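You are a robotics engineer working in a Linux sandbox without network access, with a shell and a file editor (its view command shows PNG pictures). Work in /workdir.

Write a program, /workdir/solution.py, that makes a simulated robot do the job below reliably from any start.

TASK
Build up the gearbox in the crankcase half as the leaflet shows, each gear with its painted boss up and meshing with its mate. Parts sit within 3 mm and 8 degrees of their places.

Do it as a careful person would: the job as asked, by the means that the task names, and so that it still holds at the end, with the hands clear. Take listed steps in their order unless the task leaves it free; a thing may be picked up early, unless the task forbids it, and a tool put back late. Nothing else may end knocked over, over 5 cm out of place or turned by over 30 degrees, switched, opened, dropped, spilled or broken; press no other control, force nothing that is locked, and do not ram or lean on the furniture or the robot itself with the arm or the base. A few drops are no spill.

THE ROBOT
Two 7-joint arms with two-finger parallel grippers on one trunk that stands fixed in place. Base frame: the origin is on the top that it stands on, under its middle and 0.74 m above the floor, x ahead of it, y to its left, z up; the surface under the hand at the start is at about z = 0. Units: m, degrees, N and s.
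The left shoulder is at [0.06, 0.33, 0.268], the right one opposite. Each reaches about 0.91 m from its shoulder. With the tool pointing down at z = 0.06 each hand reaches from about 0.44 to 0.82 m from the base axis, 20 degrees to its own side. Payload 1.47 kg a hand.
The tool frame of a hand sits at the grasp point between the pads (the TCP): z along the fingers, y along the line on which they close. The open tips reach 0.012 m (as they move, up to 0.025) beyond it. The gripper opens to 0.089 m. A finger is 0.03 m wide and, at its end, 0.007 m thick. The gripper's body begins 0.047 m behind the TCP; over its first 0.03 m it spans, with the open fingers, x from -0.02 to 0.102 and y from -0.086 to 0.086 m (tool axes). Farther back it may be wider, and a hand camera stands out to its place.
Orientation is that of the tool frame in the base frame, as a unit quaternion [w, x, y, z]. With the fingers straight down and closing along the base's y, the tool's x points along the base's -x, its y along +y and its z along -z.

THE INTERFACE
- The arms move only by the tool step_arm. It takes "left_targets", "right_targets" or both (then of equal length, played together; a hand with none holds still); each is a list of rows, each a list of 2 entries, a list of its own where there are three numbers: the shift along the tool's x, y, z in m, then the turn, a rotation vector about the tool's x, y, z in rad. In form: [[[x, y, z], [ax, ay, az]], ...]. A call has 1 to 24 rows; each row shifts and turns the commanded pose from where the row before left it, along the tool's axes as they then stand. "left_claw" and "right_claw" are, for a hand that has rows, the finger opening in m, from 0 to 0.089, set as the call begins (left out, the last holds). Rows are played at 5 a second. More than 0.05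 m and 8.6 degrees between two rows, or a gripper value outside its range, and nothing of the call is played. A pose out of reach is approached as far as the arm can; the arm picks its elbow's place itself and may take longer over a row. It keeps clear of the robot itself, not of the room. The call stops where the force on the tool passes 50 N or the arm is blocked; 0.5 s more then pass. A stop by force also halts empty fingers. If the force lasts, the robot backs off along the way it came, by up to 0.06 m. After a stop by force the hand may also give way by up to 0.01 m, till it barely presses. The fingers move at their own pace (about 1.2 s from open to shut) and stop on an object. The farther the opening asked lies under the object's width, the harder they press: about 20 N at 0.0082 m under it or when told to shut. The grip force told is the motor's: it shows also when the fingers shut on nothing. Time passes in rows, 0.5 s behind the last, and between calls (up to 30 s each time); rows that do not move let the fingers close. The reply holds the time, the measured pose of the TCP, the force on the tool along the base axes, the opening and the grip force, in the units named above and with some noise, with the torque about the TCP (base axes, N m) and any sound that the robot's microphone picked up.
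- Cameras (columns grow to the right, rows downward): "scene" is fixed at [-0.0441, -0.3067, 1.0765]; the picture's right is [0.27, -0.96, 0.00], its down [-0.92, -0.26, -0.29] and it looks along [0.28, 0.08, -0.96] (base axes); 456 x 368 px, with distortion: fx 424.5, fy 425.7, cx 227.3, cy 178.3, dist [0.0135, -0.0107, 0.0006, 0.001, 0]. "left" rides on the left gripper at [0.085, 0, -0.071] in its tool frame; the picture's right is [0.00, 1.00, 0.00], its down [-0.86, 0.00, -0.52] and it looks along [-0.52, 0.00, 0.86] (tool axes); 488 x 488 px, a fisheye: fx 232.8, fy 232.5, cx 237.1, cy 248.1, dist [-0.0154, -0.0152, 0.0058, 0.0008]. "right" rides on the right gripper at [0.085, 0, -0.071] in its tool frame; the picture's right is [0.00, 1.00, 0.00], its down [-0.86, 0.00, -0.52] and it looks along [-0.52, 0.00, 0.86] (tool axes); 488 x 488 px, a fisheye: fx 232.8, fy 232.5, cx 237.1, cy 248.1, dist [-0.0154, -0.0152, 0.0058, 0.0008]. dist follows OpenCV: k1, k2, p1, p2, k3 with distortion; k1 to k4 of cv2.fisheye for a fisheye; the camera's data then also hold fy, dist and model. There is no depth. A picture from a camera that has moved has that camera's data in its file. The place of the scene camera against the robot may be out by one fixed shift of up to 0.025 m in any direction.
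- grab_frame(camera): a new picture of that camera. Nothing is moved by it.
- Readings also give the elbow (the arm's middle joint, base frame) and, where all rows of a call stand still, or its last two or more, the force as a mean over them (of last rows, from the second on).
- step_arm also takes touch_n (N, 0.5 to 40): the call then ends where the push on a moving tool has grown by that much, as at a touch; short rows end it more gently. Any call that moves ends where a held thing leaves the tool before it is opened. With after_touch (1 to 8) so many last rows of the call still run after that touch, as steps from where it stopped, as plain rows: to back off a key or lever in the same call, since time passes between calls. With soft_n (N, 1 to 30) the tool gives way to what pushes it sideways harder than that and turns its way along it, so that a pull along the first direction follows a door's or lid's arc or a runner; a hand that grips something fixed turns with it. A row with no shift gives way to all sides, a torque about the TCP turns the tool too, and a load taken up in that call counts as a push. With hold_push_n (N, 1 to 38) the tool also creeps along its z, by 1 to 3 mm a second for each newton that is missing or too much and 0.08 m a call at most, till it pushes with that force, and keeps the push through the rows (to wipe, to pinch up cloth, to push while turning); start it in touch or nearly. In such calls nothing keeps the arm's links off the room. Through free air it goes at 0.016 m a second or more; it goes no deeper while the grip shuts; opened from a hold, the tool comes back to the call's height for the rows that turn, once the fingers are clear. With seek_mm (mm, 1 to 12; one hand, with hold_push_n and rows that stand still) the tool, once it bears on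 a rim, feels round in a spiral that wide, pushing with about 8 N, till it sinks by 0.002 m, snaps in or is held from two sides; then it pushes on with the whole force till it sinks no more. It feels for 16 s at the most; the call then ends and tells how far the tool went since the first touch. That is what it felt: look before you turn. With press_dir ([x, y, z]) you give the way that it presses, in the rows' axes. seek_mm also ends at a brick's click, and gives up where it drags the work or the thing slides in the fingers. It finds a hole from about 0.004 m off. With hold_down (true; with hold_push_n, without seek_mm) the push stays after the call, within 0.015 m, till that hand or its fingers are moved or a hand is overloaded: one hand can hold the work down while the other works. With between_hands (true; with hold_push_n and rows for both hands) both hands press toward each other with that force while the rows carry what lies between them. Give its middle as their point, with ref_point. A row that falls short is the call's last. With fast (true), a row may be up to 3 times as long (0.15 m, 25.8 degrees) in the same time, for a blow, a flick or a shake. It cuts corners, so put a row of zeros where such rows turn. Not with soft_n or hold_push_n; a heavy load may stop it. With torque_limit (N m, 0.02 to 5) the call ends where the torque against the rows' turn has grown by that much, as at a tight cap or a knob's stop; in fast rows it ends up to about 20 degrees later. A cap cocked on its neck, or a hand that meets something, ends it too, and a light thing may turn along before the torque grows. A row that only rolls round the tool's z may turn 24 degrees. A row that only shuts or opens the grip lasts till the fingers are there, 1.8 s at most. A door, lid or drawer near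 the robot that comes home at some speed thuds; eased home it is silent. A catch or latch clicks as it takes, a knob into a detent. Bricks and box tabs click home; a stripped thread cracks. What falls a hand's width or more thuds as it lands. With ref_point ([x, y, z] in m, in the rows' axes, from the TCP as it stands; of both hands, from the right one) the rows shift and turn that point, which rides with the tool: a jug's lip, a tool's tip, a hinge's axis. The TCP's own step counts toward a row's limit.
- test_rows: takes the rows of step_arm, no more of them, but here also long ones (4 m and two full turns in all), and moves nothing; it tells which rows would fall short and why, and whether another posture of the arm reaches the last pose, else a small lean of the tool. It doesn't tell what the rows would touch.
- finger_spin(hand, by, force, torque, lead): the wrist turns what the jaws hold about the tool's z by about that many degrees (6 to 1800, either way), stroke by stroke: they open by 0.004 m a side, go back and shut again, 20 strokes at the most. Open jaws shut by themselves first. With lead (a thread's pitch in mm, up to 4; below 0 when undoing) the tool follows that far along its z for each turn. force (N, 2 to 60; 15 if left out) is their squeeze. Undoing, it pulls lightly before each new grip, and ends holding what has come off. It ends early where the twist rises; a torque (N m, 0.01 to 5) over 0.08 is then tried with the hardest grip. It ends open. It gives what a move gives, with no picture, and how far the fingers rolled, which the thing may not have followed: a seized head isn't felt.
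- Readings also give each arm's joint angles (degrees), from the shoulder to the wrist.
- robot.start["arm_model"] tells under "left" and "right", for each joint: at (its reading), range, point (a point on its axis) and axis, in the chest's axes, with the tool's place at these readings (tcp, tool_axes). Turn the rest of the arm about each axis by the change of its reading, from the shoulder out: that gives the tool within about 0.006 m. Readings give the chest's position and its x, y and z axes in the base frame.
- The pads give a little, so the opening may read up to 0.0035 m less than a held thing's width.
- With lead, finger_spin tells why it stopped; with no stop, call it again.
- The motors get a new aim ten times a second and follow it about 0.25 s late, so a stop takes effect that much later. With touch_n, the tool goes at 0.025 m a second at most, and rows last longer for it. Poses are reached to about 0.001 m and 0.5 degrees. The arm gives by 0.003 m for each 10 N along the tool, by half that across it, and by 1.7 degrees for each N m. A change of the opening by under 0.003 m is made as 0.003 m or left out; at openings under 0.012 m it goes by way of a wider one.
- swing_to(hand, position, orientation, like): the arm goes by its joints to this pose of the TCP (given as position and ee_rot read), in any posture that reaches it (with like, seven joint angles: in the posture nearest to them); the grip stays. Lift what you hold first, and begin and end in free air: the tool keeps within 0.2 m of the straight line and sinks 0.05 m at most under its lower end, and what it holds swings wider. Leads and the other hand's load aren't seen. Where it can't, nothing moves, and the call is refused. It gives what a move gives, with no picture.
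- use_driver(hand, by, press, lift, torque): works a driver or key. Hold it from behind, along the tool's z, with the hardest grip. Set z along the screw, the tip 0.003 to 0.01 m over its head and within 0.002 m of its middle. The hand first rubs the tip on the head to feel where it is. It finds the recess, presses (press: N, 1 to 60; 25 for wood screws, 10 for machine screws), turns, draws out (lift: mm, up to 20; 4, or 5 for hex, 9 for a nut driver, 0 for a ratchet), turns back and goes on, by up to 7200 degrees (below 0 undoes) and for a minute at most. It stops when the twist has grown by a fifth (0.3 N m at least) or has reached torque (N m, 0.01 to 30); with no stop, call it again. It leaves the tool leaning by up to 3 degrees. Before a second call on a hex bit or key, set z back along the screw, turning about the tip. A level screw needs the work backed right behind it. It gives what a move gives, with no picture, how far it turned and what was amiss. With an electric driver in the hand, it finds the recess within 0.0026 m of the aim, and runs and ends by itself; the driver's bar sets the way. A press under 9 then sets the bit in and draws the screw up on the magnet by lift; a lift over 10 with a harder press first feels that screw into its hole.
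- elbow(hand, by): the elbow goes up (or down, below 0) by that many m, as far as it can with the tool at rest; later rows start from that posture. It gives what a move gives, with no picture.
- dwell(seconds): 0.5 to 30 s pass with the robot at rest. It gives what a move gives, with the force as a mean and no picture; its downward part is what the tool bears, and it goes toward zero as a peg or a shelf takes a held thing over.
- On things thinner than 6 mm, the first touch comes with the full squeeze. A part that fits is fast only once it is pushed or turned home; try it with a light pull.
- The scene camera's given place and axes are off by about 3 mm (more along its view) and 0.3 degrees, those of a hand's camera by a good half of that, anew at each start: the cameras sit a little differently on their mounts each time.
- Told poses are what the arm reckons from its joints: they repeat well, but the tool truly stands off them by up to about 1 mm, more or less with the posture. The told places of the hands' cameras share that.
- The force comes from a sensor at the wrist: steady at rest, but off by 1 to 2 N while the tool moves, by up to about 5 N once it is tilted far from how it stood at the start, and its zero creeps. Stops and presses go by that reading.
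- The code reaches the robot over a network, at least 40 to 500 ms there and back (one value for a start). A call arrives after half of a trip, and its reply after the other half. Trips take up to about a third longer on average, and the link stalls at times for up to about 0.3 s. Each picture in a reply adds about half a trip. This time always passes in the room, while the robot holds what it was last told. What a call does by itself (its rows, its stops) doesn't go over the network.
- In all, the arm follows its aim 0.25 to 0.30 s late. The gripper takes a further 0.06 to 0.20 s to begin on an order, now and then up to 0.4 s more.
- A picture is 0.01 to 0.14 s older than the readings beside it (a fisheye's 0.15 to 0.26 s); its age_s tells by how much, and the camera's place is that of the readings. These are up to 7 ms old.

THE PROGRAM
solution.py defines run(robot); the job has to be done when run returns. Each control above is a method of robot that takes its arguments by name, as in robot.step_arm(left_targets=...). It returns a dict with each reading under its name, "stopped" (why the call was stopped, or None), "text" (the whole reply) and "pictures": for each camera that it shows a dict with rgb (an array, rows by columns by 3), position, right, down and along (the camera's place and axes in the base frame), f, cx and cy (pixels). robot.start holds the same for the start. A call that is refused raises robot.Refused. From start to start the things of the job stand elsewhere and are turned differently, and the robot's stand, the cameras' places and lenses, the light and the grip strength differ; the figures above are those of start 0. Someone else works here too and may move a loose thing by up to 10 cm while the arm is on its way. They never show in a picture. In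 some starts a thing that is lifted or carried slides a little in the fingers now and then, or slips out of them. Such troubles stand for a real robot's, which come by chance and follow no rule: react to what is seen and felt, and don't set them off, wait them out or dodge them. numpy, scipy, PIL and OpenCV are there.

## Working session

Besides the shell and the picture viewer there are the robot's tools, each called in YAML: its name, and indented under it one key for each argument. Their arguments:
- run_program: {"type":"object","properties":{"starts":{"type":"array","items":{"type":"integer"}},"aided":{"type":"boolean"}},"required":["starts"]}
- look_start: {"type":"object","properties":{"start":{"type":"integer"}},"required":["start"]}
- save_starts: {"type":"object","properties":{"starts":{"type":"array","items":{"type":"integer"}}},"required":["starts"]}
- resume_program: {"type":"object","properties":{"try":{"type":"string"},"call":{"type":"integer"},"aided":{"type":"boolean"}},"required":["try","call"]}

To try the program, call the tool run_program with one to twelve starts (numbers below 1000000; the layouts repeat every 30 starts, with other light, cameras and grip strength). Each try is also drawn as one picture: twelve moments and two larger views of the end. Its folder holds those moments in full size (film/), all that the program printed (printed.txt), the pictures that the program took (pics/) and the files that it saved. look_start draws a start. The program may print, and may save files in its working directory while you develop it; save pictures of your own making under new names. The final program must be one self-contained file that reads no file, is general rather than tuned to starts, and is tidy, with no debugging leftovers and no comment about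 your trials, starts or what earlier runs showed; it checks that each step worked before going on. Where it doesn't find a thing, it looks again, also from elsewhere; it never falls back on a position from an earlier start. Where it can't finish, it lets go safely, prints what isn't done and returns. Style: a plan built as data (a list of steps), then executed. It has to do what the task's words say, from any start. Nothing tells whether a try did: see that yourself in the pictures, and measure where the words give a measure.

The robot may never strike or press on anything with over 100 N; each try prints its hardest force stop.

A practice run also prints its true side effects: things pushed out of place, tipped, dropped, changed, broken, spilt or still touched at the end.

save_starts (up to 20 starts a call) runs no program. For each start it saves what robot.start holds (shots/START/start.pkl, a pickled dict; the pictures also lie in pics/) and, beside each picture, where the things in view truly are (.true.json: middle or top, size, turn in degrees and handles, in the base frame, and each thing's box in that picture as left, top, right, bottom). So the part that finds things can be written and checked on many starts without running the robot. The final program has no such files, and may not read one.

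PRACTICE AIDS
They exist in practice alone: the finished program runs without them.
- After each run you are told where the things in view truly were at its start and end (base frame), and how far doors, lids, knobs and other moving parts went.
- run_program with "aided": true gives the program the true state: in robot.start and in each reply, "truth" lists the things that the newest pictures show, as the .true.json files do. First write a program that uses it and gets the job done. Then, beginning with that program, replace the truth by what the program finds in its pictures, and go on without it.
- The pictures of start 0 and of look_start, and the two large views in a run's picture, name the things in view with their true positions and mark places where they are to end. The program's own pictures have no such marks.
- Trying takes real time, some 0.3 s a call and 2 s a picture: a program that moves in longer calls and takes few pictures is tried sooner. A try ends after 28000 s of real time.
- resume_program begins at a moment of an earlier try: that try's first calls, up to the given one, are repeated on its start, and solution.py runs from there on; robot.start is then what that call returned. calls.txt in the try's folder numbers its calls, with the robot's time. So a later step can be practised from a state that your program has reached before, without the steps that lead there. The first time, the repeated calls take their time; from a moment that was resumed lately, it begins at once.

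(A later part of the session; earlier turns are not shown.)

```bash
cd /workdir && cat src/50_grips.py
```

```text
# ---------------------------------------------------------------- grips and carries

PLAY, TIGHT_PLAY, FIRM = 9.0, 5.0, 13.0
DETOUR, GRAZING, AWKWARD, TOO_AWKWARD = 3.5, 6, 12, 30
IN_THE_AIR = 190


@dataclass(frozen=True)
class Grip:
    """A way to pinch a part across a width, with a cost that is the higher the weaker it is.

    The tool is tilted from the part's axis, about the line on which the fingers close, and then rolled. The fingers'
    lower corner lies at a height over the part's foot, and so far short of its axis. From there they may sink on by
    feel. They come open by the play, and are asked to close by the squeeze more than the part lets them.
    """
    width: float
    height: float
    tilt: float = 0
    short: float = 15
    cost: float = 0
    sink: float = 0
    roll: float = 0
    squeeze: float = FIRM
    play: float = PLAY
    frame: Pose = SIDEWAYS

    @property
    def opening(self):
        return self.width + self.play

    @property
    def hold(self):
        """The tool's pose in the part's frame."""
        axes = turn(NORTH, self.tilt) @ np.diag([1.0, -1.0, -1.0])
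        at = vec(self.short, 0, self.height) - axes @ vec(15, 0, tip_reach(self.width))
        return self.frame * Pose(at, axes @ turn(UP, self.roll))


SHAFT_GRIPS = [Grip(14.6, 64), Grip(14.6, 74, cost=0.5), Grip(14.6, 85, cost=1.5), Grip(14.6, 66, 22, 12, 1),
               Grip(14.6, 64, 45, 10, 1.5), Grip(14.6, 48, 45, 14.7, 2), Grip(14.6, 43, 90, -6, 1.5),
               Grip(14.6, 70, 90, -6, 2)]
GRIPS = {
    BEARING: [Grip(34.4, 3.5), Grip(34.4, 3.5, 0, 7, 1), Grip(34.4, 3, 15, 5, 1.5), Grip(34.4, 2.6, 30, 2, 2.5),
              Grip(34.4, 2.4, 45, 0, 3.5), Grip(34.4, 6.8, cost=4), Grip(34.4, -18, 90, -8, 4)],
    MAIN_SHAFT: SHAFT_GRIPS,
    LAY_SHAFT: SHAFT_GRIPS,
    WASHER: [Grip(26.8, -5.5), Grip(26.8, -3.5, cost=2), Grip(26.8, -5, 0, 6, 1.5), Grip(26.8, -5, 20, 5, 1.5),
             Grip(26.8, -2, 30, 0, 3, squeeze=3)]
    + [Grip(26.8, 0.9, tilt, short, cost, 3, squeeze=2, play=TIGHT_PLAY)
       for tilt, short, cost in ((45, 0.9, 3.5), (32, 1, 4), (20, 1.5, 5), (10, 2, 6), (0, 3, 7), (0, 15, 7))],
    DRUM: [Grip(34.2, 48), Grip(34.2, 58, cost=0.5), Grip(34.2, 68, cost=1.5), Grip(34.2, 50, 22, 13, 1),
           Grip(34.2, 43, 45, 7, 1.5), Grip(34.2, 42, 60, 1, 2), Grip(34.2, 25, 90, -12, 1.5),
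           Grip(34.2, 48, 90, -12, 2), Grip(34.2, 34, 90, -6, 4)],
    SPINDLE: [Grip(13.8, 54), Grip(13.8, 64, cost=0.5), Grip(13.8, 73, cost=1.5), Grip(13.8, 55, 22, 12, 1),
              Grip(13.8, 54, 45, 10, 1.5), Grip(13.8, 54, 60, 4, 2), Grip(13.8, 54, 90, -10, 2),
              Grip(27.6, 19, 90, -10, 1.5), Grip(27.6, 19, 90, -5, 4), Grip(13.8, 52, 90, -4.5, 4.5)],
    DOWEL: [Grip(10, 9.8), Grip(10, 12, cost=1.5), Grip(10, 9.8, 0, 6, 1), Grip(10, 9.8, 15, 4, 1.5),
            Grip(10, 9.5, 30, 1, 3), Grip(10, 9.5, 45, 0, 4), Grip(10, 12.5, 90, -4.1, 2, 1.5)],
    STRAINER: [Grip(44, 18), Grip(44, 25, cost=1), Grip(44, 19, 25, 3, 2), Grip(44, 20, 90, -1.6, 2, 2),
               Grip(44, 5, 45, 19.6, 3, 2), Grip(34, 2, 90, -1.6, 2, 2, roll=90)],
}


def gear_grips(shape):
    """By the boss, right down on the face if that is wide enough for the open fingers; or by the teeth."""
    height, sink = (9.3, 0.8) if shape.radius > 18.5 else (9.8, 0)
    across = 2 * shape.radius
    return [Grip(24.4, height, sink=sink), Grip(24.4, height, 0, 6, 1.5, sink), Grip(24.4, height, 20, 2, 3),
            Grip(across, 1.5, 45, 0, 3.5), Grip(across, -11, 90, -8, 3), Grip(across, 9, 180, -15, 2),
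            Grip(across, 6, 180, -15, 2.5), Grip(across, 9, 205, -3, 3)]


def grips_of(shape):
    grips = GRIPS.get(shape) or gear_grips(shape)
    grips = grips + [replace(grip, roll=grip.roll + 180) for grip in grips if grip.tilt % 180 or abs(grip.short) != 15]
    return sorted(grips, key=lambda grip: grip.cost)


def improvised_grips(part, solids, draws=80000):
    """Grips drawn by chance all over a part's waists: the best of those that find room where it lies."""
    shape, found = part.shape, []
    pose, thin = Pose(part.pose.at, shape.facing(part.pose.axes, UP)), shape.height < 3
    for frame, width, low, high in shape.waists:
        tilts, rolls, spins = (CHANCE.choice(values, draws) for values in (range(0, 360, 5), (0, 180), shape.spins))
        inward, deep = np.exp(CHANCE.uniform(np.log(0.5 if thin else 1.5), np.log((15, 10)), (draws, 2))).T
        bites = np.stack([15 + (15 - inward) * CHANCE.choice((-1, 1), draws), 0 * deep, deep], 1)
        spots, tilted = CHANCE.uniform(low, high, (draws, 3)), turn(tilts[:, None] * NORTH) @ np.diag([1.0, -1.0, -1.0])
        corners, spun = spots + np.einsum("nij,nj->ni", tilted, bites), pose.axes @ turn(spins[:, None] * UP)
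        at = pose.at + np.einsum("nij,nj->ni", spun, frame(corners - tilted @ vec(15, 0, tip_reach(width))))
        axes = spun @ frame.axes @ tilted @ turn(rolls[:, None] * UP)
        costs = 3 + 5 / np.sqrt(np.minimum(inward, deep)) + norm(frame(spots) - shape.bulk * UP) / 10
        costs += 5 * (shape.teeth > 0 and frame.at[0] > 0)
        totals, kept = costs + 8 * (1 + axes[:, 2, 2]), np.flatnonzero(axes[:, 2, 2] < -0.5)
        hand = hand_points(width + TIGHT_PLAY)
        tips = np.concatenate([corners_of(*box) for box in hand_boxes(width + TIGHT_PLAY)[:2]])
        for points, rise, most in (tips, 0, draws), (hand[::17], 0, 6000), (hand, 0, 600), (hand, 25, 100):
            kept = kept[np.argsort(totals[kept])[:most]]
            placed = at[kept, None] + points @ axes[kept].transpose(0, 2, 1) + rise * UP
            gaps = gaps_to(solids + [part.solid] * (not rise), placed, 3).min(1)
            totals[kept] -= gaps / 2
            kept = kept[gaps > 0.8]
        found += [(totals[k], Grip(width, corners[k, 2], tilts[k], corners[k, 0], costs[k], 1.5, rolls[k],
                                   2 if thin else FIRM, TIGHT_PLAY, frame)) for k in kept[:12]]
    return [grip for _, grip in sorted(found, key=lambda entry: entry[0])[:20]]


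def best_tool(arm, shape, hold, opening, pose, solids, bound):
    """The least awkward way round a part in which the tool can hold it, and its cost, if that is under a bound."""
    pose = Pose(pose.at, shape.facing(pose.axes, UP))
    tools = [pose * hold.turned(turn(UP, spin), np.zeros(3)) for spin in shape.spins]
    costs = np.array([arm.strain(tool) for tool in tools])
    lifts = [(25, 0), (60, 0)] if pose.at[2] < IN_THE_AIR else []
    for ways in [(0, 0)], [(0, 0), (0, 22), (0, 45), *lifts]:
        tools, costs = [tool for tool, cost in zip(tools, costs) if cost < bound], costs[costs < bound]
        if not tools:
            return None, np.inf
        passed = [tool.shifted(up * UP - back * tool.axis) for tool in tools for up, back in ways]
        gaps = gaps_along(solids, hand_points(opening), passed).reshape(len(tools), len(ways), -1).min(1)
        totals = costs + crowding(gaps)
        costs[totals > totals.min() + 2] = np.inf
    return tools[totals.argmin()], totals.min()


def moved_with(tool, before, after, whole=False):
    """The tool's pose when a part goes from one pose to another; its spin counts only if the whole pose does."""
    rotation = after.axes @ before.axes.T if whole else swing(before.axis, after.axis)
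    return tool.turned(rotation, before.at).shifted(after.at - before.at)


@dataclass(eq=False)
class Carry:
    """How a part gets from a source to a target: by which arm, in which grip, and the tool's two poses.

    Once the part is gripped, held is its pose in the tool's frame; borne tells that it has been pushed against its seat.
    """
    cost: float
    part: Part
    arm: Arm
    grip: Grip
    source: Pose
    pick: Pose
    target: Pose = None
    place: Pose = None
    held: Pose = None
    borne: bool = False

    @property
    def pose(self):
        return self.arm.tool * self.held

    @property
    def pinch(self):
        """The middle of where the pads bear on the part, in the tool's frame."""
        points = self.held(self.part.shape.skin)
        beyond = box_distance(points[:, ::2], vec(-15, -15), vec(15, tip_reach(self.grip.width))) - abs(points[:, 1])
        return points[np.argsort(beyond)[:12]].mean(0) * (1, 0, 1)

    def grasp(self, pose):
        """Notes that the fingers have shut on the part, which squares it up between them."""
        shape = self.part.shape
        self.held = self.arm.tool.inverse() * pose
        across = self.held.axes @ (self.source.axes.T @ self.pick.axes[:, 1])
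        if shape.round and abs(self.held.axis[1]) < 0.7:
            across = unit(NORTH - self.held.axis * self.held.axis[1])
        self.held = self.held.turned(swing(across, NORTH), self.pinch)
        middle = shape.height / 2 * UP
        self.held = self.held.shifted((self.grip.hold.local(middle) - self.held(middle)) * NORTH)
        self.arm.carry = self

    def placing(self, target):
        """The tool's pose, near the planned one, that brings the part as it lies in the fingers to a target."""
        return moved_with(self.place, self.place * self.held, target)

    def divert(self, targets, solids):
        """Aims at the easiest target in reach, for the part as it lies in the fingers. Tells whether there is one."""
        ways = [(*best_tool(self.arm, self.part.shape, self.held.inverse(), self.grip.opening, target, solids, TOO_AWKWARD),
                 target) for target in targets]
        for place, cost, target in sorted(ways, key=lambda way: way[1]):
            if cost < TOO_AWKWARD and self.arm.can_visit(place):
                self.target, self.place = target, place
                return True
        return False

    def check(self):
        if not self.arm.pinches(self.grip.width):
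            self.part.lose(self.arm.tool.at)
            self.arm.carry = None
            self.arm.set_fingers(self.grip.opening)
            raise Setback("it slipped out of the fingers", 0.2)


def takings(part, pose, grips, arms, solids):
    """The ways in which some arms can take a part that lies at a pose, as carries that have no target yet."""
    shape, found = part.shape, []
    sources = [pose] + [pose * Pose(shape.height * UP, turn(EAST, 180))] * bool(shape.reversible)
    for grip, arm, source in itertools.product(grips, arms, sources):
        spent = grip.cost + 2 * part.mishaps[arm, grip]
        pick, cost = best_tool(arm, shape, grip.hold, grip.opening, source, solids, TOO_AWKWARD - spent)
        if spent + cost < TOO_AWKWARD:
            found.append(Carry(spent + cost, part, arm, grip, source, pick))
    return found


def by_cost(carries):
    return sorted(carries, key=lambda carry: carry.cost)


def aimed(takes, targets, solids, bound):
    """Carries aimed at one of some targets, that cost less than a bound and little more than their arm's best."""
    found = []
    for take, target in itertools.product(by_cost(takes), targets):
        left = min([bound] + [carry.cost + 4 for carry in found if carry.arm is take.arm]) - take.cost
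        if left > 0:
            place, cost = best_tool(take.arm, take.part.shape, take.grip.hold, take.grip.opening, target, solids, left)
            if cost < left:
                found.append(replace(take, cost=take.cost + cost, target=target, place=place))
    return by_cost(found)


def headroom(part, others):
    """How near a part would come to some others when it is lifted, but for where it touches them already."""
    solids, skin = [other.solid for other in others], part.shape.skin
    skin = skin[gaps_to(solids, part.pose(skin)[:, None]).min(1) > 1.5]
    return gaps_along(solids, skin, [part.pose.shifted(rise * UP) for rise in range(4, 100, 4)]).min()
```

```bash
cd /workdir && cat src/35_find.py | head -120; cat src/75_choice.py
```

```text
# ---------------------------------------------------------------- finding parts

VOXEL = 4.0
LEVELS = (0, 12, 20)
FOUND, SURE = 0.46, 0.6


class Hull:
    """A box of the room in voxels: how surely each one is filled, with which paint, and how surely it is empty.

    Parts are sought in it with their lowest points at some levels.
    """

    def __init__(self, views, low, high, levels=LEVELS):
        self.low, self.levels = low, levels
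        size = np.ceil((high - low) / VOXEL).astype(int)
        self.evidence = np.zeros((BACKGROUND + 1, *size), np.float32)
        for first in range(0, size[0], 8):
            slab = self.evidence[:, first:first + 8]
            grid = self.points(np.moveaxis(np.indices(slab.shape[1:]), 0, -1) + (first, 0, 0))
            counts, sums = np.zeros(slab.shape[1:]), np.zeros((*slab.shape[1:], BACKGROUND + 1))
            for view in views:
                near = np.nonzero(norm(grid[:, :, 0] - view.pose.at) < 470)
                cells = view.cells(view.project(grid[near]))
                sums[near] += view.tints(cells) * view.free[cells][..., None]
                counts[near] += view.free[cells]
            shares = np.moveaxis(np.maximum(sums, 0), -1, 0) / np.maximum(counts, 2)
            filled = shares[:BACKGROUND].sum(0) ** 2
            slab[:] = [filled, *(filled ** 0.3 * shares[1:BACKGROUND] ** 0.7), 1 - filled]

    def points(self, cells):
        return self.low + VOXEL * cells

    def footprints(self):
        """Where large things stand."""
        filled = (self.evidence[GREY, :, :, :1] > 0.6).astype(np.uint8)
        labels, count = ndimage.label(cv2.morphologyEx(filled, cv2.MORPH_OPEN, np.ones((9, 9), np.uint8)))
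        patches = [np.argwhere(labels[..., None] == label) for label in range(1, count + 1)]
        return [self.points(cells) for cells in patches if len(cells) > 400]

    def leave_out(self, solids, margin):
        for cells in np.array_split(np.argwhere(self.evidence[GREY] > 0.03), 12):
            inside = gaps_to(solids, self.points(cells)[:, None], margin).min(1) < margin
            self.evidence[(slice(BACKGROUND), *cells[inside].T)] = 0

    def match(self, shape, axes, level):
        """For a part that rests on a level in one attitude: how well it matches at each place, and its foot's height.

        The upper side counts for more, since low down bare steel mirrors the board.
        """
        foot = level - shape.lowest(axes)
        core = shape.core @ axes.T
        weights = 0.3 + (core[:, 2] - core[:, 2].min()) / np.ptp(core[:, 2])
        surround = shape.surround @ axes.T
        surround = surround[surround[:, 2] > core[:, 2].mean() - 3][:40]
        painted = spaced(shape.skin_tint != GREY, 30)
        groups = [(core, GREY, weights / weights.sum()), (surround, BACKGROUND, 0.7 / len(surround)),
                  (shape.skin[painted] @ axes.T, shape.skin_tint[painted], 0.5 / max(len(painted), 1))]
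        _, rows, columns, layers = self.evidence.shape
        total = np.zeros((rows, columns), np.float32)
        for points, channels, weights in groups:
            cells = np.round((points + (foot - self.low[2]) * UP) / VOXEL).astype(int)
            for i, j, k, channel, weight in np.broadcast(*cells.T, channels, weights):
                layer = self.evidence[channel, max(i, 0):rows + min(i, 0), max(j, 0):columns + min(j, 0),
                                      min(max(k, 0), layers - 1)]
                total[max(-i, 0):rows - max(i, 0), max(-j, 0):columns - max(j, 0)] += np.float32(weight) * layer
        return total, foot

    def guesses(self, shape, attitudes, count):
        """The distinct poses in which a part matches best."""
        found, distinct = [], []
        for axes, level in itertools.product(attitudes, self.levels):
            total, foot = self.match(shape, axes, level)
            peaks = np.argwhere((total >= cv2.dilate(total, np.ones((5, 5), np.uint8))) & (total > 0.65))
            for i, j in peaks[np.argsort(-total[tuple(peaks.T)])[:count]]:
                found.append((total[i, j], i, j, foot, axes))
        for _, i, j, foot, axes in sorted(found, key=lambda guess: -guess[0]):
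            pose = Pose(self.points(vec(i, j, 0)) + (foot - self.low[2]) * UP, axes)
            if not any(norm(pose.along(shape.height / 2) - other.along(shape.height / 2)) < 10
                       and between(pose.axis, other.axis) < 35 for other in distinct):
                distinct.append(pose)
            if len(distinct) == count:
                break
        return distinct


def tipped(slant, count):
    return [turn(heading(side), slant) for side in np.arange(count) * 360 / count]


def attitudes(shape):
    """The ways in which a part may rest: upright, lying, leaning."""
    if not shape.round:
        return [[turn(UP, side) @ turn(EAST, slant) for side in range(0, end, 15)]
                for slant, end in ((0, 180), (90, 360), (60, 360))]
    if shape.height > 2 * shape.radius + 5:
        return [[np.eye(3)], tipped(90, 36) + tipped(180, 1),
                [axes for slant in (20, 35, 48, 60, 72, 82, 105, 130) for axes in tipped(slant, 24)]]
    return [[np.eye(3)], tipped(28, 8) + tipped(180, 1), tipped(55, 8) + tipped(90, 12) + tipped(150, 8)]


def is_vacant(shape, pose, parts):
    """Whether a part at a pose would fill none of the same room as the known ones."""
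    return all(np.mean(other.shape.distance(other.pose.local(pose(shape.skin))) < 0.5) < 0.08
               and np.mean(shape.distance(pose.local(other.pose(other.shape.skin))) < 0.5) < 0.08
               for other in parts if other.pose)


def implausible(shape, pose, solids):
    """Whether a part at a pose would float, or be deep inside something tall such as the leaflet."""
    tall, skin = [solid for solid in solids if solid.high[2] > RIM_TOP + 5], pose(shape.skin)[:, None]
    return gaps_to(solids, skin).min() > 5 or np.mean(gaps_to(tall, skin).min(1) < -8) > 0.3


def play_of(shape):
    """The shifts and turns by which a rough pose may be out."""
    tilt = min(12, 250 / max(shape.height, 2 * shape.radius))
    return vec(2, 2, 2, tilt, tilt, tilt)


# ---------------------------------------------------------------- choosing the next carry

class Choice:
    """The ways to bring a part nearer to its seat, as things lie now. Each gives the carries under a bound of cost."""

    def __init__(self, bench, home):
        self.bench, self.home = bench, home
        self.takes = cache(self.takes)

    def best(self, parts):
        """The first carry in reach, by the plainest way."""
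        ways = [(way, bound) for bound in (AWKWARD, TOO_AWKWARD) for way in (self.onward, self.aside, self.relayed)]
        for way, bound in ways + [(self.fetched, 1.5 * TOO_AWKWARD), (self.cleared, TOO_AWKWARD)]:
            if carry := self.first_in_reach([carry for part in parts for carry in way(part, bound)]):
                return carry
        return None

    def first_in_reach(self, carries):
        return next(filter(self.bench.can_reach, by_cost(carries)[:12]), None)

    def takes(self, part, *but, berth=2.0):
        """The plain ways to take a part. There are none while another one lies over it."""
        bench = self.bench
        room = headroom(part, [other for other in bench.loose() if other not in (part, *but)])
        if room < -1:
            return []
        takes = takings(part, part.pose, grips_of(part.shape), bench.arms, bench.solids(part, *but, berth=berth))
        return [replace(take, cost=take.cost + GRAZING * (room < 3.5)) for take in takes]

    def neighbours(self, part):
        return [other for other in self.bench.loose() if other is not part and norm(other.middle - part.middle) < 120]

    def direct(self, part, bound, *but):
        """Straight to the seat."""
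        return aimed(self.takes(part, *but), [self.home], self.bench.solids(part, *but), bound)

    def put_by(self, part, takes, attitudes, bound):
        """To a free place, in the first of some attitudes that will do."""
        for axes in attitudes if takes else ():
            if found := aimed(takes, self.bench.free_places(part, axes), self.bench.solids(part), bound):
                return found
        return []

    def shifted(self, part, bound):
        return self.put_by(part, self.takes(part), [np.eye(3), part.pose.axes], bound)

    def onward(self, part, bound):
        """Straight to the seat; or a neighbour that is in the way goes to a free place first, if that pays."""
        found = self.direct(part, bound)
        worth = min([bound] + [carry.cost - DETOUR for carry in found])
        for other in self.neighbours(part) if worth > 0 else ():
            for after in self.direct(part, worth, other)[:1]:
                found += [replace(carry, cost=after.cost + DETOUR + carry.cost / 2) for carry in self.shifted(other, bound)]
        return found

    def aside(self, part, bound):
        """Upright to a free place, for a better grip."""
        return self.put_by(part, self.takes(part), [np.eye(3)], bound)

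    def relayed(self, part, bound):
        """Out to the other hand, which turns it over."""
        found = []
        for arm in self.bench.arms if part.pose.axis[2] < 0.6 and not part.shape.reversible else ():
            takes = [take for take in self.takes(part) if take.arm is arm]
            for give in aimed(takes, HANDOVERS[arm.side], self.bench.solids(part), bound)[:10]:
                if takers := self.takers(give, give.place, give.target, 2):
                    found.append(replace(give, cost=give.cost + by_cost(takers)[0].cost))
        return found

    def takers(self, give, tool, pose, count=None):
        solids = self.bench.solids(give.part) + [hand_solid(tool, give.grip.opening)]
        return takings(give.part, pose, grips_of(give.part.shape)[:count], [give.arm.other], solids)

    def taken_over(self, give):
        """The other hand's carry for a part that is held out to it: to the seat, or else aside."""
        part, takes = give.part, self.takers(give, give.arm.tool, give.pose)
        return (self.first_in_reach(aimed(takes, [self.home], self.bench.solids(part), TOO_AWKWARD))
                or self.first_in_reach(self.put_by(part, takes, [np.eye(3)], TOO_AWKWARD)))

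    def fetched(self, part, bound):
        """Out into the open, by any grip that finds room: set down flat if that allows it, else as the part lies."""
        bench, solids = self.bench, self.bench.solids(part)
        takes = self.takes(part, berth=0) + takings(part, part.pose, improvised_grips(part, solids), bench.arms, solids)
        height = WOODEN_BLOCKS[0][-1] + 6 - part.shape.lowest(part.pose.axes)
        as_it_lies = [at_height(Pose(place.at, part.pose.axes), height) for place in bench.free_places(part, part.pose.axes)]
        return self.put_by(part, takes, [np.eye(3), part.pose.axes], bound) or aimed(takes, as_it_lies, solids, bound)

    def cleared(self, part, bound):
        """Any neighbour to a free place."""
        return [carry for other in self.neighbours(part) for carry in self.shifted(other, bound)]
```

```bash
cd /workdir && cat src/40_arm.py src/70_bench.py
```

```text
# ---------------------------------------------------------------- arms

STILL = [[0, 0, 0], [0, 0, 0]]
CRUISE = 240
LINK_ROOM = 65


def straight(start, goal, stride=40.0):
    """Poses along a straight line."""
    rotation = turn_of(goal.axes @ start.axes.T)
    count = int(np.ceil(max(norm(goal.at - start.at) / stride, norm(rotation) / 8, 1)))
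    return [Pose(start.at + t * (goal.at - start.at), turn(rotation, t) @ start.axes)
            for t in np.arange(1, count + 1) / count]


def at_height(pose, height):
    return pose.shifted((height - pose.at[2]) * UP)


@dataclass(eq=False)
class Linkage:
    """An arm's joints from the shoulder out: their angles and ranges, a point on each axis, the axes, and the tool."""
    angles: np.ndarray
    ranges: np.ndarray
    points: np.ndarray
    axes: np.ndarray
    tool: Pose

    @classmethod
    def of(cls, model, chest):
        angles, ranges, points, axes, at, tool_axes = (
            np.array(model[key], float) for key in ("at", "range", "point", "axis", "tcp", "tool_axes"))
        return cls(angles, ranges.T, 1000 * (chest + points), unit(axes), Pose(1000 * (chest + at), tool_axes.T))

    def posed(self, angles):
        points, axes, tool = self.points.copy(), self.axes.copy(), self.tool
        for k, rotation in reversed(list(enumerate(turn(axes, (angles - self.angles)[:, None])))):
            points[k:], axes[k:] = points[k] + (points[k:] - points[k]) @ rotation.T, axes[k:] @ rotation.T
            tool = tool.turned(rotation, points[k])
        return Linkage(angles, self.ranges, points, axes, tool)

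    def following(self, goal):
        """After a short step of the tool, for which the joints that are free turn as little as they can."""
        step = np.append(np.degrees(goal.at - self.tool.at) / 1000, turn_of(goal.axes @ self.tool.axes.T))
        effects = np.hstack([np.cross(self.axes, self.tool.at - self.points) / 1000, self.axes])
        for _ in range(2):
            wanted = self.angles + effects @ np.linalg.solve(effects.T @ effects + 1e-4 * np.eye(6), step)
            angles = np.clip(wanted, *self.ranges)
            effects *= (angles == wanted)[:, None]
        return self.posed(angles)

    @property
    def spots(self):
        """Points along the links, and across the motors of the elbow and the wrist."""
        elbow, wrist, forearm = self.points[3], self.points[5], self.axes[4]
        bend = wrist + 0.65 * forearm * ((elbow - wrist) @ forearm)
        lines = [(self.points[2], elbow), (elbow, bend), (bend, wrist)]
        lines += [(self.points[k] - 45 * self.axes[k], self.points[k] + 45 * self.axes[k]) for k in (3, 5)]
        return np.concatenate([np.linspace(a, b, 5) for a, b in lines])


class Arm:
    """One arm with its gripper and its camera. While it holds a part, it knows of that carry."""

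    def __init__(self, robot, side):
        self.robot, self.side = robot, side
        self.sign = 1 if side == "left" else -1
        self.reading = robot.start
        self.linkage = Linkage.of(robot.start["arm_model"][side], robot.start["chest position"])
        self.shoulder = self.linkage.points[0]
        self.rest = upright_tool(self.shoulder + (230, self.sign * 200, 62), self.sign * 40)
        self.mount, self.white = np.zeros(9), np.ones(3)
        self.other = self.carry = None

    def read(self, name):
        return np.array(self.reading[f"{self.side}_{name}"], float)

    @property
    def tool(self):
        w, x, y, z = self.read("ee_rot")
        return Pose(1000 * self.read("position"), Rotation.from_quat([x, y, z, w]).as_matrix())

    @property
    def gap(self):
        return 1000 * float(self.read("finger_gap"))

    def pinches(self, width):
        return self.read("finger_force") > 5 and abs(self.gap - width) < 2.5

    def wrist(self, tool):
        """Where the wrist stands from the shoulder, seen from above."""
        return (tool.along(-WRIST) - self.shoulder) * (1, 1, 0)

    def twist(self, tool):
        """How far the camera stands from the side that faces away from the shoulder: about the last joint's angle."""
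        return wrap(lean_and_side(tool.axes)[1] - azimuth(self.wrist(tool)))

    def apart(self, tool):
        """How far the wrist, the camera and the fingers stay from the other arm's shoulder, seen from above."""
        spots = np.array([tool.along(-WRIST), tool(CAMERA_IN_TOOL), tool.at])
        return (norm((spots - self.other.shoulder)[:, :2]) - (60, 25, 65)).min()

    def strain(self, tool):
        """A cost for a pose that grows toward the ends of the arm's reach."""
        reach, lean, apart = norm(self.wrist(tool)), between(tool.axis, -UP), self.apart(tool)
        behind_trunk = (tool.along(-WRIST)[:2] * (1, self.sign) < (-15, 80)).all()
        if not 172 < reach < 705 or lean > 100 or apart < 115 or behind_trunk:
            return np.inf
        return (self.twist(tool) / 130) ** 4 + (lean / 60) ** 2 + ((reach - 430) / 240) ** 6 + (135 / apart) ** 6

    def sweep(self, start, goal, twist=None):
        """Poses at one height that take the wrist round the shoulder, and keep the last joint in its range."""
        (lean, side), (goal_lean, _) = lean_and_side(start.axes), lean_and_side(goal.axes)
        near, far = self.wrist(start), self.wrist(goal)
        pan, tilt = wrap(azimuth(far) - azimuth(near)), norm(goal_lean - lean)
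        roll = self.twist(goal) - (self.twist(start) if twist is None else twist) + pan
        far = turn(UP, -pan) @ far
        length = np.hypot(norm(far - near), np.radians(pan) * max(norm(near), norm(far))) + np.radians(tilt) * WRIST
        count = int(np.ceil(max(length / 42, (abs(roll) + tilt) / 8, 1)))
        poses = []
        for t in np.arange(1, count + 1) / count:
            axes = turn(lean + t * (goal_lean - lean)) @ upright_tool(near, side + t * roll).axes
            wrist = self.shoulder + turn(UP, t * pan) @ (near + t * (far - near))
            poses.append(at_height(Pose(wrist + WRIST * axes[:, 2], axes), goal.at[2]))
        return poses

    def sweep_on(self, start, goal):
        """A sweep that begins with the last joint as it now stands."""
        twist, joint = self.twist(start), self.sign * self.read("joint angles")[6]
        return self.sweep(start, goal, twist + 360 * round((joint - twist) / 360))

    def rows(self, poses):
        steps = [a.inverse() * b for a, b in zip([self.tool] + poses, poses)]
        return [[(step.at / 1000).tolist(), np.radians(turn_of(step.axes)).tolist()] for step in steps]

    def keeps_clear(self, poses, solids):
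        """Whether the links would stay well off some solids along a path, or else come no nearer than they are."""
        steps = [step for a, b in zip([self.tool] + poses, poses) for step in straight(a, b, 25)]
        postures = itertools.accumulate(steps, Linkage.following, initial=self.linkage.posed(self.read("joint angles")))
        gaps = gaps_to(solids, np.array([posture.spots for posture in postures]), LINK_ROOM).min(1)
        return gaps.min() > gaps[0] - 3

    def reaches(self, poses):
        """Whether the arm would follow a path, from its present posture."""
        try:
            rows = self.rows(poses[::-len(poses) // 24][::-1])
            return f"{self.side} hand would fall short" not in self.robot.test_rows(**{f"{self.side}_targets": rows})
        except self.robot.Refused:
            return False

    def can_visit(self, *stops):
        """Whether the arm would get to some poses in turn, going up, across and down to each."""
        path = [self.tool]
        for stop in stops:
            ends = [at_height(end, max(CRUISE, min(path[-1].at[2], stop.at[2]))) for end in (path[-1], stop)]
            across = (self.sweep if len(path) > 1 else self.sweep_on)(*ends)
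            path += [ends[0], *across[::-len(across) * len(stops) // 18][::-1], stop]
        return self.reaches(path[1:])

    def order(self, control, **arguments):
        """Works one of the robot's controls, and tells why it was stopped, if it was. A blocked arm is a setback."""
        try:
            self.reading = self.other.reading = control(**arguments)
        except self.robot.Refused as refusal:
            raise Setback(f"the {self.side} arm refused: {refusal}") from refusal
        if "blocked" in (self.reading["stopped"] or ""):
            raise Setback(self.reading["stopped"], 3)
        return self.reading["stopped"]

    def play(self, rows, opening=None, **options):
        if opening is not None:
            options[f"{self.side}_claw"] = float(np.clip(opening, 0, WIDE_OPEN)) / 1000
        for first in range(0, len(rows), 24):
            if stopped := self.order(self.robot.step_arm, **{f"{self.side}_targets": rows[first:first + 24]}, **options):
                return stopped
        return None

    def move(self, goal, stride=40.0, **options):
        return self.play(self.rows(straight(self.tool, goal, stride)), **options)

    def set_fingers(self, opening):
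        self.play([STILL] * 3, opening)

    def press(self, force, poses=(), **options):
        """Pushes straight down, standing still or going through some poses."""
        rows = self.rows(list(poses)) or [STILL] * 6
        return self.play(rows, hold_push_n=force, press_dir=(-UP @ self.tool.axes).tolist(), **options)

    def raise_elbow(self):
        """Lifts the elbow: sagged to one side, it drives the shoulder's joints to their ends."""
        self.order(self.robot.elbow, hand=self.side, by=0.3)

    def unwind(self):
        """Goes by the joints to the rest pose, in an easy posture, setting out from any height that allows it."""
        x, y, z, w = Rotation.from_matrix(self.rest.axes).as_quat().tolist()
        for height in 380, 310, 250:
            self.move(at_height(self.tool, height))
            with suppress(Setback):
                return self.order(self.robot.swing_to, hand=self.side, orientation=[w, x, y, z],
                                  position=(at_height(self.rest, 380).at / 1000).tolist(),
                                  like=[40 * self.sign, -25, 0, 135, 0, 55, 0])
        raise Setback(f"the {self.side} arm finds no way back")

    def view_of(self, reply):
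        return View(reply["pictures"][self.side], self.tool, self.gap, self.mount.copy(), self.white)

    def look(self):
        return self.view_of(self.robot.grab_frame(camera=self.side))


# ---------------------------------------------------------------- the bench: what is known of it, and moving over it

TALLEST_LOOSE = 120
LOOK_HEIGHT = 215
MOST_PROUD = 25
SEATED = 0.44


class Bench:
    """The room and the parts as far as they are known, and the arms that move among them."""

    def __init__(self, robot):
        self.robot = robot
        self.arms = [Arm(robot, side) for side in ("left", "right")]
        self.arms[1].other, self.arms[0].other = self.arms
        self.parts = [Part(step.shape) for step in PLAN]
        self.body = robot_solids([arm.shoulder for arm in self.arms])
        self.room = self.body
        self.case = None
        self.firsts = {}
        self.doubted = set()

    def solids(self, *but, berth=0.0):
        """The room and the parts but some, with a berth round the loose ones."""
        return self.room + [part.solid.grown(berth) if berth and not part.seated else part.solid
                            for part in self.parts if part.pose and part not in but]

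    def obstacles(self, part):
        """The solids but a part and the robot's own body, which the arms keep clear of by themselves."""
        return [solid for solid in self.solids(part) if solid not in self.body]

    def loose(self, shape=None):
        return [part for part in self.parts if part.pose and not part.seated and shape in (None, part.shape)]

    def route(self, arm, goal):
        """Poses that lead up, across as low as is safe, and down to a goal, with room for a load to have slid."""
        start, carry, points = arm.tool, arm.carry, hand_points(round(arm.gap + PLAY))
        if carry:
            load = carry.held(carry.part.shape.halo)
            points = np.concatenate([points, load, load - 15 * UP @ start.axes])
        solids = self.obstacles(carry and carry.part)
        solids += [hand_solid(arm.other.tool, arm.other.gap)] if arm.other.carry else []
        floor = TALLEST_LOOSE + 12 if norm((goal.at - start.at)[:2]) > 45 else 0
        for top in np.median([start.at[2], goal.at[2], CRUISE]) + np.arange(0, 300, 15):
            ends = at_height(start, top), at_height(goal, top)
            across = [ends[0]] + arm.sweep_on(*ends)
            passed = [pose for a, b in zip(across, across[1:]) for pose in straight(a, b, 20)]
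            if (min(pose(points)[:, 2].min() for pose in passed) > floor
                    and gaps_along(solids, points, passed, 14).min() >= 14):
                break
        return straight(start, ends[0]) + across[1:] + straight(ends[1], goal)

    def make_way(self, arm):
        """Gets an arm ready to move, and the other one out of its way unless it holds something."""
        other = arm.other
        if not other.carry and norm(other.tool.at - other.rest.at) > 30:
            self.drive(other, other.rest, leeway=30)
        if abs(arm.read("joint angles")[2]) > 30 and between(arm.tool.axis, -UP) < 35:
            arm.raise_elbow()

    def can_reach(self, carry):
        self.make_way(carry.arm)
        return carry.arm.can_visit(carry.pick, carry.place)

    def travel(self, arm, goal, **options):
        """Takes a hand to a pose. A level one comes down with its elbow high, which keeps the wrist off the bench."""
        self.make_way(arm)
        if between(goal.axis, -UP) > 70 and goal.at[2] < IN_THE_AIR and norm(goal.at - arm.tool.at) > 80:
            self.drive(arm, at_height(goal, CRUISE), leeway=70)
            arm.raise_elbow()
        self.drive(arm, goal, **options)

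    def drive(self, arm, goal, opening=None, leeway=5, then=None):
        """Brings a hand to rest in free air, to within a leeway in mm and degrees, with room to go on to a next pose."""
        for remedy in None, arm.raise_elbow, arm.unwind:
            if remedy:
                remedy()
            route, carry = self.route(arm, goal), arm.carry
            clear = arm.keeps_clear(route + [then or goal], self.obstacles(carry and carry.part))
            TRACE("clear", arm, clear, remedy)
            if not clear or carry and not arm.reaches(route):
                continue
            stopped = arm.play(arm.rows(route) + [STILL] * 2, opening)
            if carry:
                carry.check()
            if stopped:
                raise Setback(f"the {arm.side} arm was stopped: {stopped}")
            if max(norm(arm.tool.at - goal.at), norm(turn_of(arm.tool.axes.T @ goal.axes))) < leeway:
                return
        raise Setback(f"the {arm.side} arm falls short")

    def stand(self, arm, at, side):
        """The nearest pose to an upright one that the arm takes with ease, clear of all things."""
        out = (at - arm.shoulder) * (1, 1, 0)
        at = at + unit(out) * (np.clip(norm(out), 215, 660) - norm(out))
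        tool = upright_tool(at, azimuth(out) + np.clip(wrap(side - azimuth(out)), -150, 150))
        while arm.apart(tool) < 140 and norm(tool.at - arm.shoulder) > 300:
            tool = tool.shifted(-10 * unit(out))
        while gaps_along(self.solids(), hand_points(round(arm.gap)), [tool], 22).min() < 22:
            tool = tool.shifted(0.03 * (self.case.at - tool.at) * (1, 1, 0) + 6 * UP)
        return tool

    def view_from(self, arm, at, side):
        self.travel(arm, self.stand(arm, at, side), leeway=70)
        return arm.look()

    def survey(self):
        """Finds the case, calibrates the hands' cameras on it, and finds the parts."""
        views = [arm.view_of(self.robot.start) for arm in self.arms]
        for side in (120, 60, 0):
            self.case, score = spot_case(views)
            self.room = self.body + fixed_solids(self.case)
            tours = [self.tour(arm) for arm in self.arms if score > 0.5]
            if tours and all(tours):
                break
            views = [self.view_from(arm, vec(300, arm.sign * 60, 330), -arm.sign * side) for arm in self.arms]
        else:
            raise Setback("the crankcase is nowhere to be seen")
        views = sum(tours, [])
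        hull = self.hull(views)
        self.room = self.body + fixed_solids(self.case)
        built = [solid for solid in self.room if not solid.plain]
        self.room += [large_thing(self.case, footprint) for footprint in hull.footprints()
                      if gaps_to(built, footprint.mean(0)[None, None] + 5 * UP).min() > 5]
        self.follow(self.locate(hull, views))

    def tour(self, arm):
        """A hand's views of the case and of its side of the bench; none if the case is not where it seemed."""
        views = [self.survey_view(arm, *stand) for stand in SURVEY[arm.side][:4]]
        arm.mount[6:8] = np.mean([view.tool(CAMERA_IN_TOOL) - view.told.at for view in views], 0)[:2]
        case, mount, agreement = fit_case(self.case, views, arm.mount, (2, 0.25), (8, 6, 5, 3, 2, 1.5, 1.5))
        TRACE("tour", arm.side, agreement, case.at)
        if agreement < 0.5:
            return []
        self.case, arm.mount = case, mount
        arm.white = arm.white * white_of(case, [replace(view, mount=mount) for view in views])
        views = [replace(view, mount=mount, white=arm.white) for view in views]
        views += [self.survey_view(arm, *stand) for stand in SURVEY[arm.side][4:]]
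        self.firsts[arm] = [replace(view) for view in views if view.tool.at[2] > 180]
        return views

    def survey_view(self, arm, x, y, z, side):
        return self.view_from(arm, self.case(vec(x, y, z)), side + azimuth(self.case.axes[:, 0]))

    def hull(self, views, area=WORK_AREA, levels=LEVELS):
        corners = self.case(corners_of(*area))
        return Hull(views, corners.min(0), corners.max(0), levels)

    def locate(self, hull, views, caution=0.0):
        over_case = Solid(self.case, vec(-90, -140, 0), vec(105, 135, 200), rim_distance)
        hull.leave_out([solid for solid in self.room if not solid.plain] + [over_case], 3)
        return locate(self.parts, [hull], views, self.room, fixed_solids(self.case), self.berths(), caution)

    def berths(self):
        return [(shape, self.case * Pose(at, turn(UP, 90))) for shape, at in BERTHS]

    def follow(self, leads):
        """Looks from all round at a few spots where a part that is still missing may have been seen."""
        spots = []
        for shape, spot in leads:
            if (any(part.shape is shape and not part.pose for part in self.parts) and len(spots) < 4
                    and all(norm(spot - other) > 80 for other in spots)):
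                spots.append(spot)
                self.search_round(spot)

    def search_round(self, spot):
        """Looks at a spot from all round for the parts that are sought."""
        arm = min(self.arms, key=lambda arm: abs(norm((spot - arm.shoulder)[:2]) - 400))
        sides = azimuth(spot - arm.shoulder) + vec(-130, -45, 45, 130) + CHANCE.uniform(-15, 15)
        views = [self.view_from(arm, vec(*spot[:2], LOOK_HEIGHT) + 20 * heading(side), side) for side in sides]
        self.review(views, spot)
        x, y, _ = self.case.local(spot)
        self.locate(self.hull(views, (vec(x - 200, y - 200, 0), vec(x + 200, y + 200, TALLEST_LOOSE))), views, 0.2)

    def search_changes(self):
        """Looks for the parts that are sought where the case and the bench no longer look as they did at first."""
        views, changes, sought = [], [], [part for part in self.parts if part.sought]
        for arm, firsts in self.firsts.items():
            for first in firsts:
                self.travel(arm, first.tool, opening=first.gap, leeway=20)
                views.append(arm.look())
                changes.append(views[-1].against(first, CASE_FLOOR))
        over_case = [view for view in changes if norm((view.tool.at - self.case.at)[:2]) < 80]
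        hulls = [self.hull(over_case, CASE_AREA, range(CASE_FLOOR - 12, SHAFT_TOP, 6)),
                 self.hull(changes, levels=range(0, CASE_FLOOR + 1, 6))]
        seats = [(step.shape, step.home(self.case)) for step in PLAN]
        room = [solid.as_plain() for solid in self.room]
        locate(self.parts, hulls, changes, room, fixed_solids(self.case), seats + self.berths(), 0.2)
        for part in sought:
            if part.pose and (sights := sights_of(part.shape, part.pose, views, self.solids(part))):
                part.expect(rate(sights, [part.pose])[0])

    def search_all(self):
        """Looks all over the bench for the parts that are sought, from other places each time."""
        views = [self.survey_view(arm, *(stand + CHANCE.uniform(-1, 1, 4) * (40, 40, 0, 40) + (0, 0, 20, 0)))
                 for arm in self.arms for stand in SURVEY[arm.side][3:]]
        self.follow(self.locate(self.hull(views), views, 0.2))

    def review(self, views, spot):
        """Tells whether the loose parts near a spot are where they were; those that are not count as lost."""
        gone = []
        for part in set(self.loose()) - self.doubted:
            if norm((part.middle - spot)[:2]) < 160:
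                sights = sights_of(part.shape, part.pose, views, self.solids(part))
                if any(sight.share > 0.6 for sight in sights):
                    _, score = jostle(sights, part.pose, (1.5, 1.5, 1, 1, 1, 1), 3)
                    TRACE("review", part, score)
                    if score < part.bar:
                        gone.append(part)
        for part in gone:
            part.refute()
        self.doubted.update(gone)
        return not gone

    def case_in(self, view, arm):
        """The case's pose as a view from close by shows it, which takes in the arm's own error there."""
        case, _, agreement = fit_case(self.case, [view], arm.mount, (0.01, 0.001), (2, 1.5, 1.5))
        return case if agreement > 0.1 and norm(case.at - self.case.at) < 3 else self.case

    def look_at_seat(self, step, part):
        """How far over its seat the pictures put a part, and how well they bear that out; in doubt from three sides."""
        wanted, solids = Part(step.shape, step.home(self.case)), self.solids(part)
        arm = min(self.arms, key=lambda arm: norm(arm.tool.at - wanted.middle))
        above, skin = vec(*wanted.middle[:2], wanted.solid.high[2] + 60), wanted.pose(step.shape.skin[:60])
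        sides = lean_and_side(arm.tool.axes)[1] + vec(0, 70, -70, 140, -140)
        stands = [self.stand(arm, above + 25 * heading(side), side) for side in sides]
        stands.sort(key=lambda tool: meets(solids, skin, tool(CAMERA_IN_TOOL) - skin).mean()
                    + between(tool.axes[:, 0], arm.tool.axes[:, 0]) / 500
                    + 0.4 * (not step.shape.round) * (tool.axes[:, 0] @ wanted.pose.axes[:, 0]) ** 2)
        rises, marks, shares = np.arange(-3, MOST_PROUD), [], []
        for tool in stands[:3]:
            self.travel(arm, tool)
            view = arm.look()
            home = step.home(self.case_in(view, arm))
            sight = Sight(step.shape, home, view, solids)
            poses = [home.shifted(vec(x, y, rise)) for rise in rises for x, y in itertools.product((-0.6, 0, 0.6), repeat=2)]
            marks.append(rate([sight], poses).reshape(len(rises), -1).max(1))
            shares.append(sight.share + 0.01)
            scores = np.average(marks, 0, shares)
            TRACE("seat", view, step, part, rises, marks[-1], sight.share)
            if scores.max() > SEATED + 0.06 and rises[scores.argmax()] < 4:
                break
        return rises[scores.argmax()], scores.max()

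    def free_places(self, part, axes):
        """A few poses on the board, far from all else, in which a part can rest about in an attitude."""
        x0, x1, y0, y1, top = WOODEN_BLOCKS[0]
        spots = self.case(np.stack(np.meshgrid(np.arange(x0 + 50, x1 - 49, 15), np.arange(y0 + 50, y1 - 49, 15),
                                               [top + 4.0]), -1).reshape(-1, 3))
        room = gaps_to([solid for solid in self.solids() if solid.high[2] > top + 1], spots[:, None], 85).min(1)
        merit = room - 0.1 * norm(spots - self.case.at) - 0.05 * norm(spots - part.middle)
        left, places = spots[[k for k in np.argsort(-merit) if room[k] > 0.7 * room.max()]], []
        while len(left) and len(places) < 3:
            places.append(rested(part.shape, Pose(left[0] - axes[:, 2] * (1, 1, 0) * part.shape.height / 2, axes), self.room, top))
            left = left[norm(left - left[0]) > 100]
        return places
```

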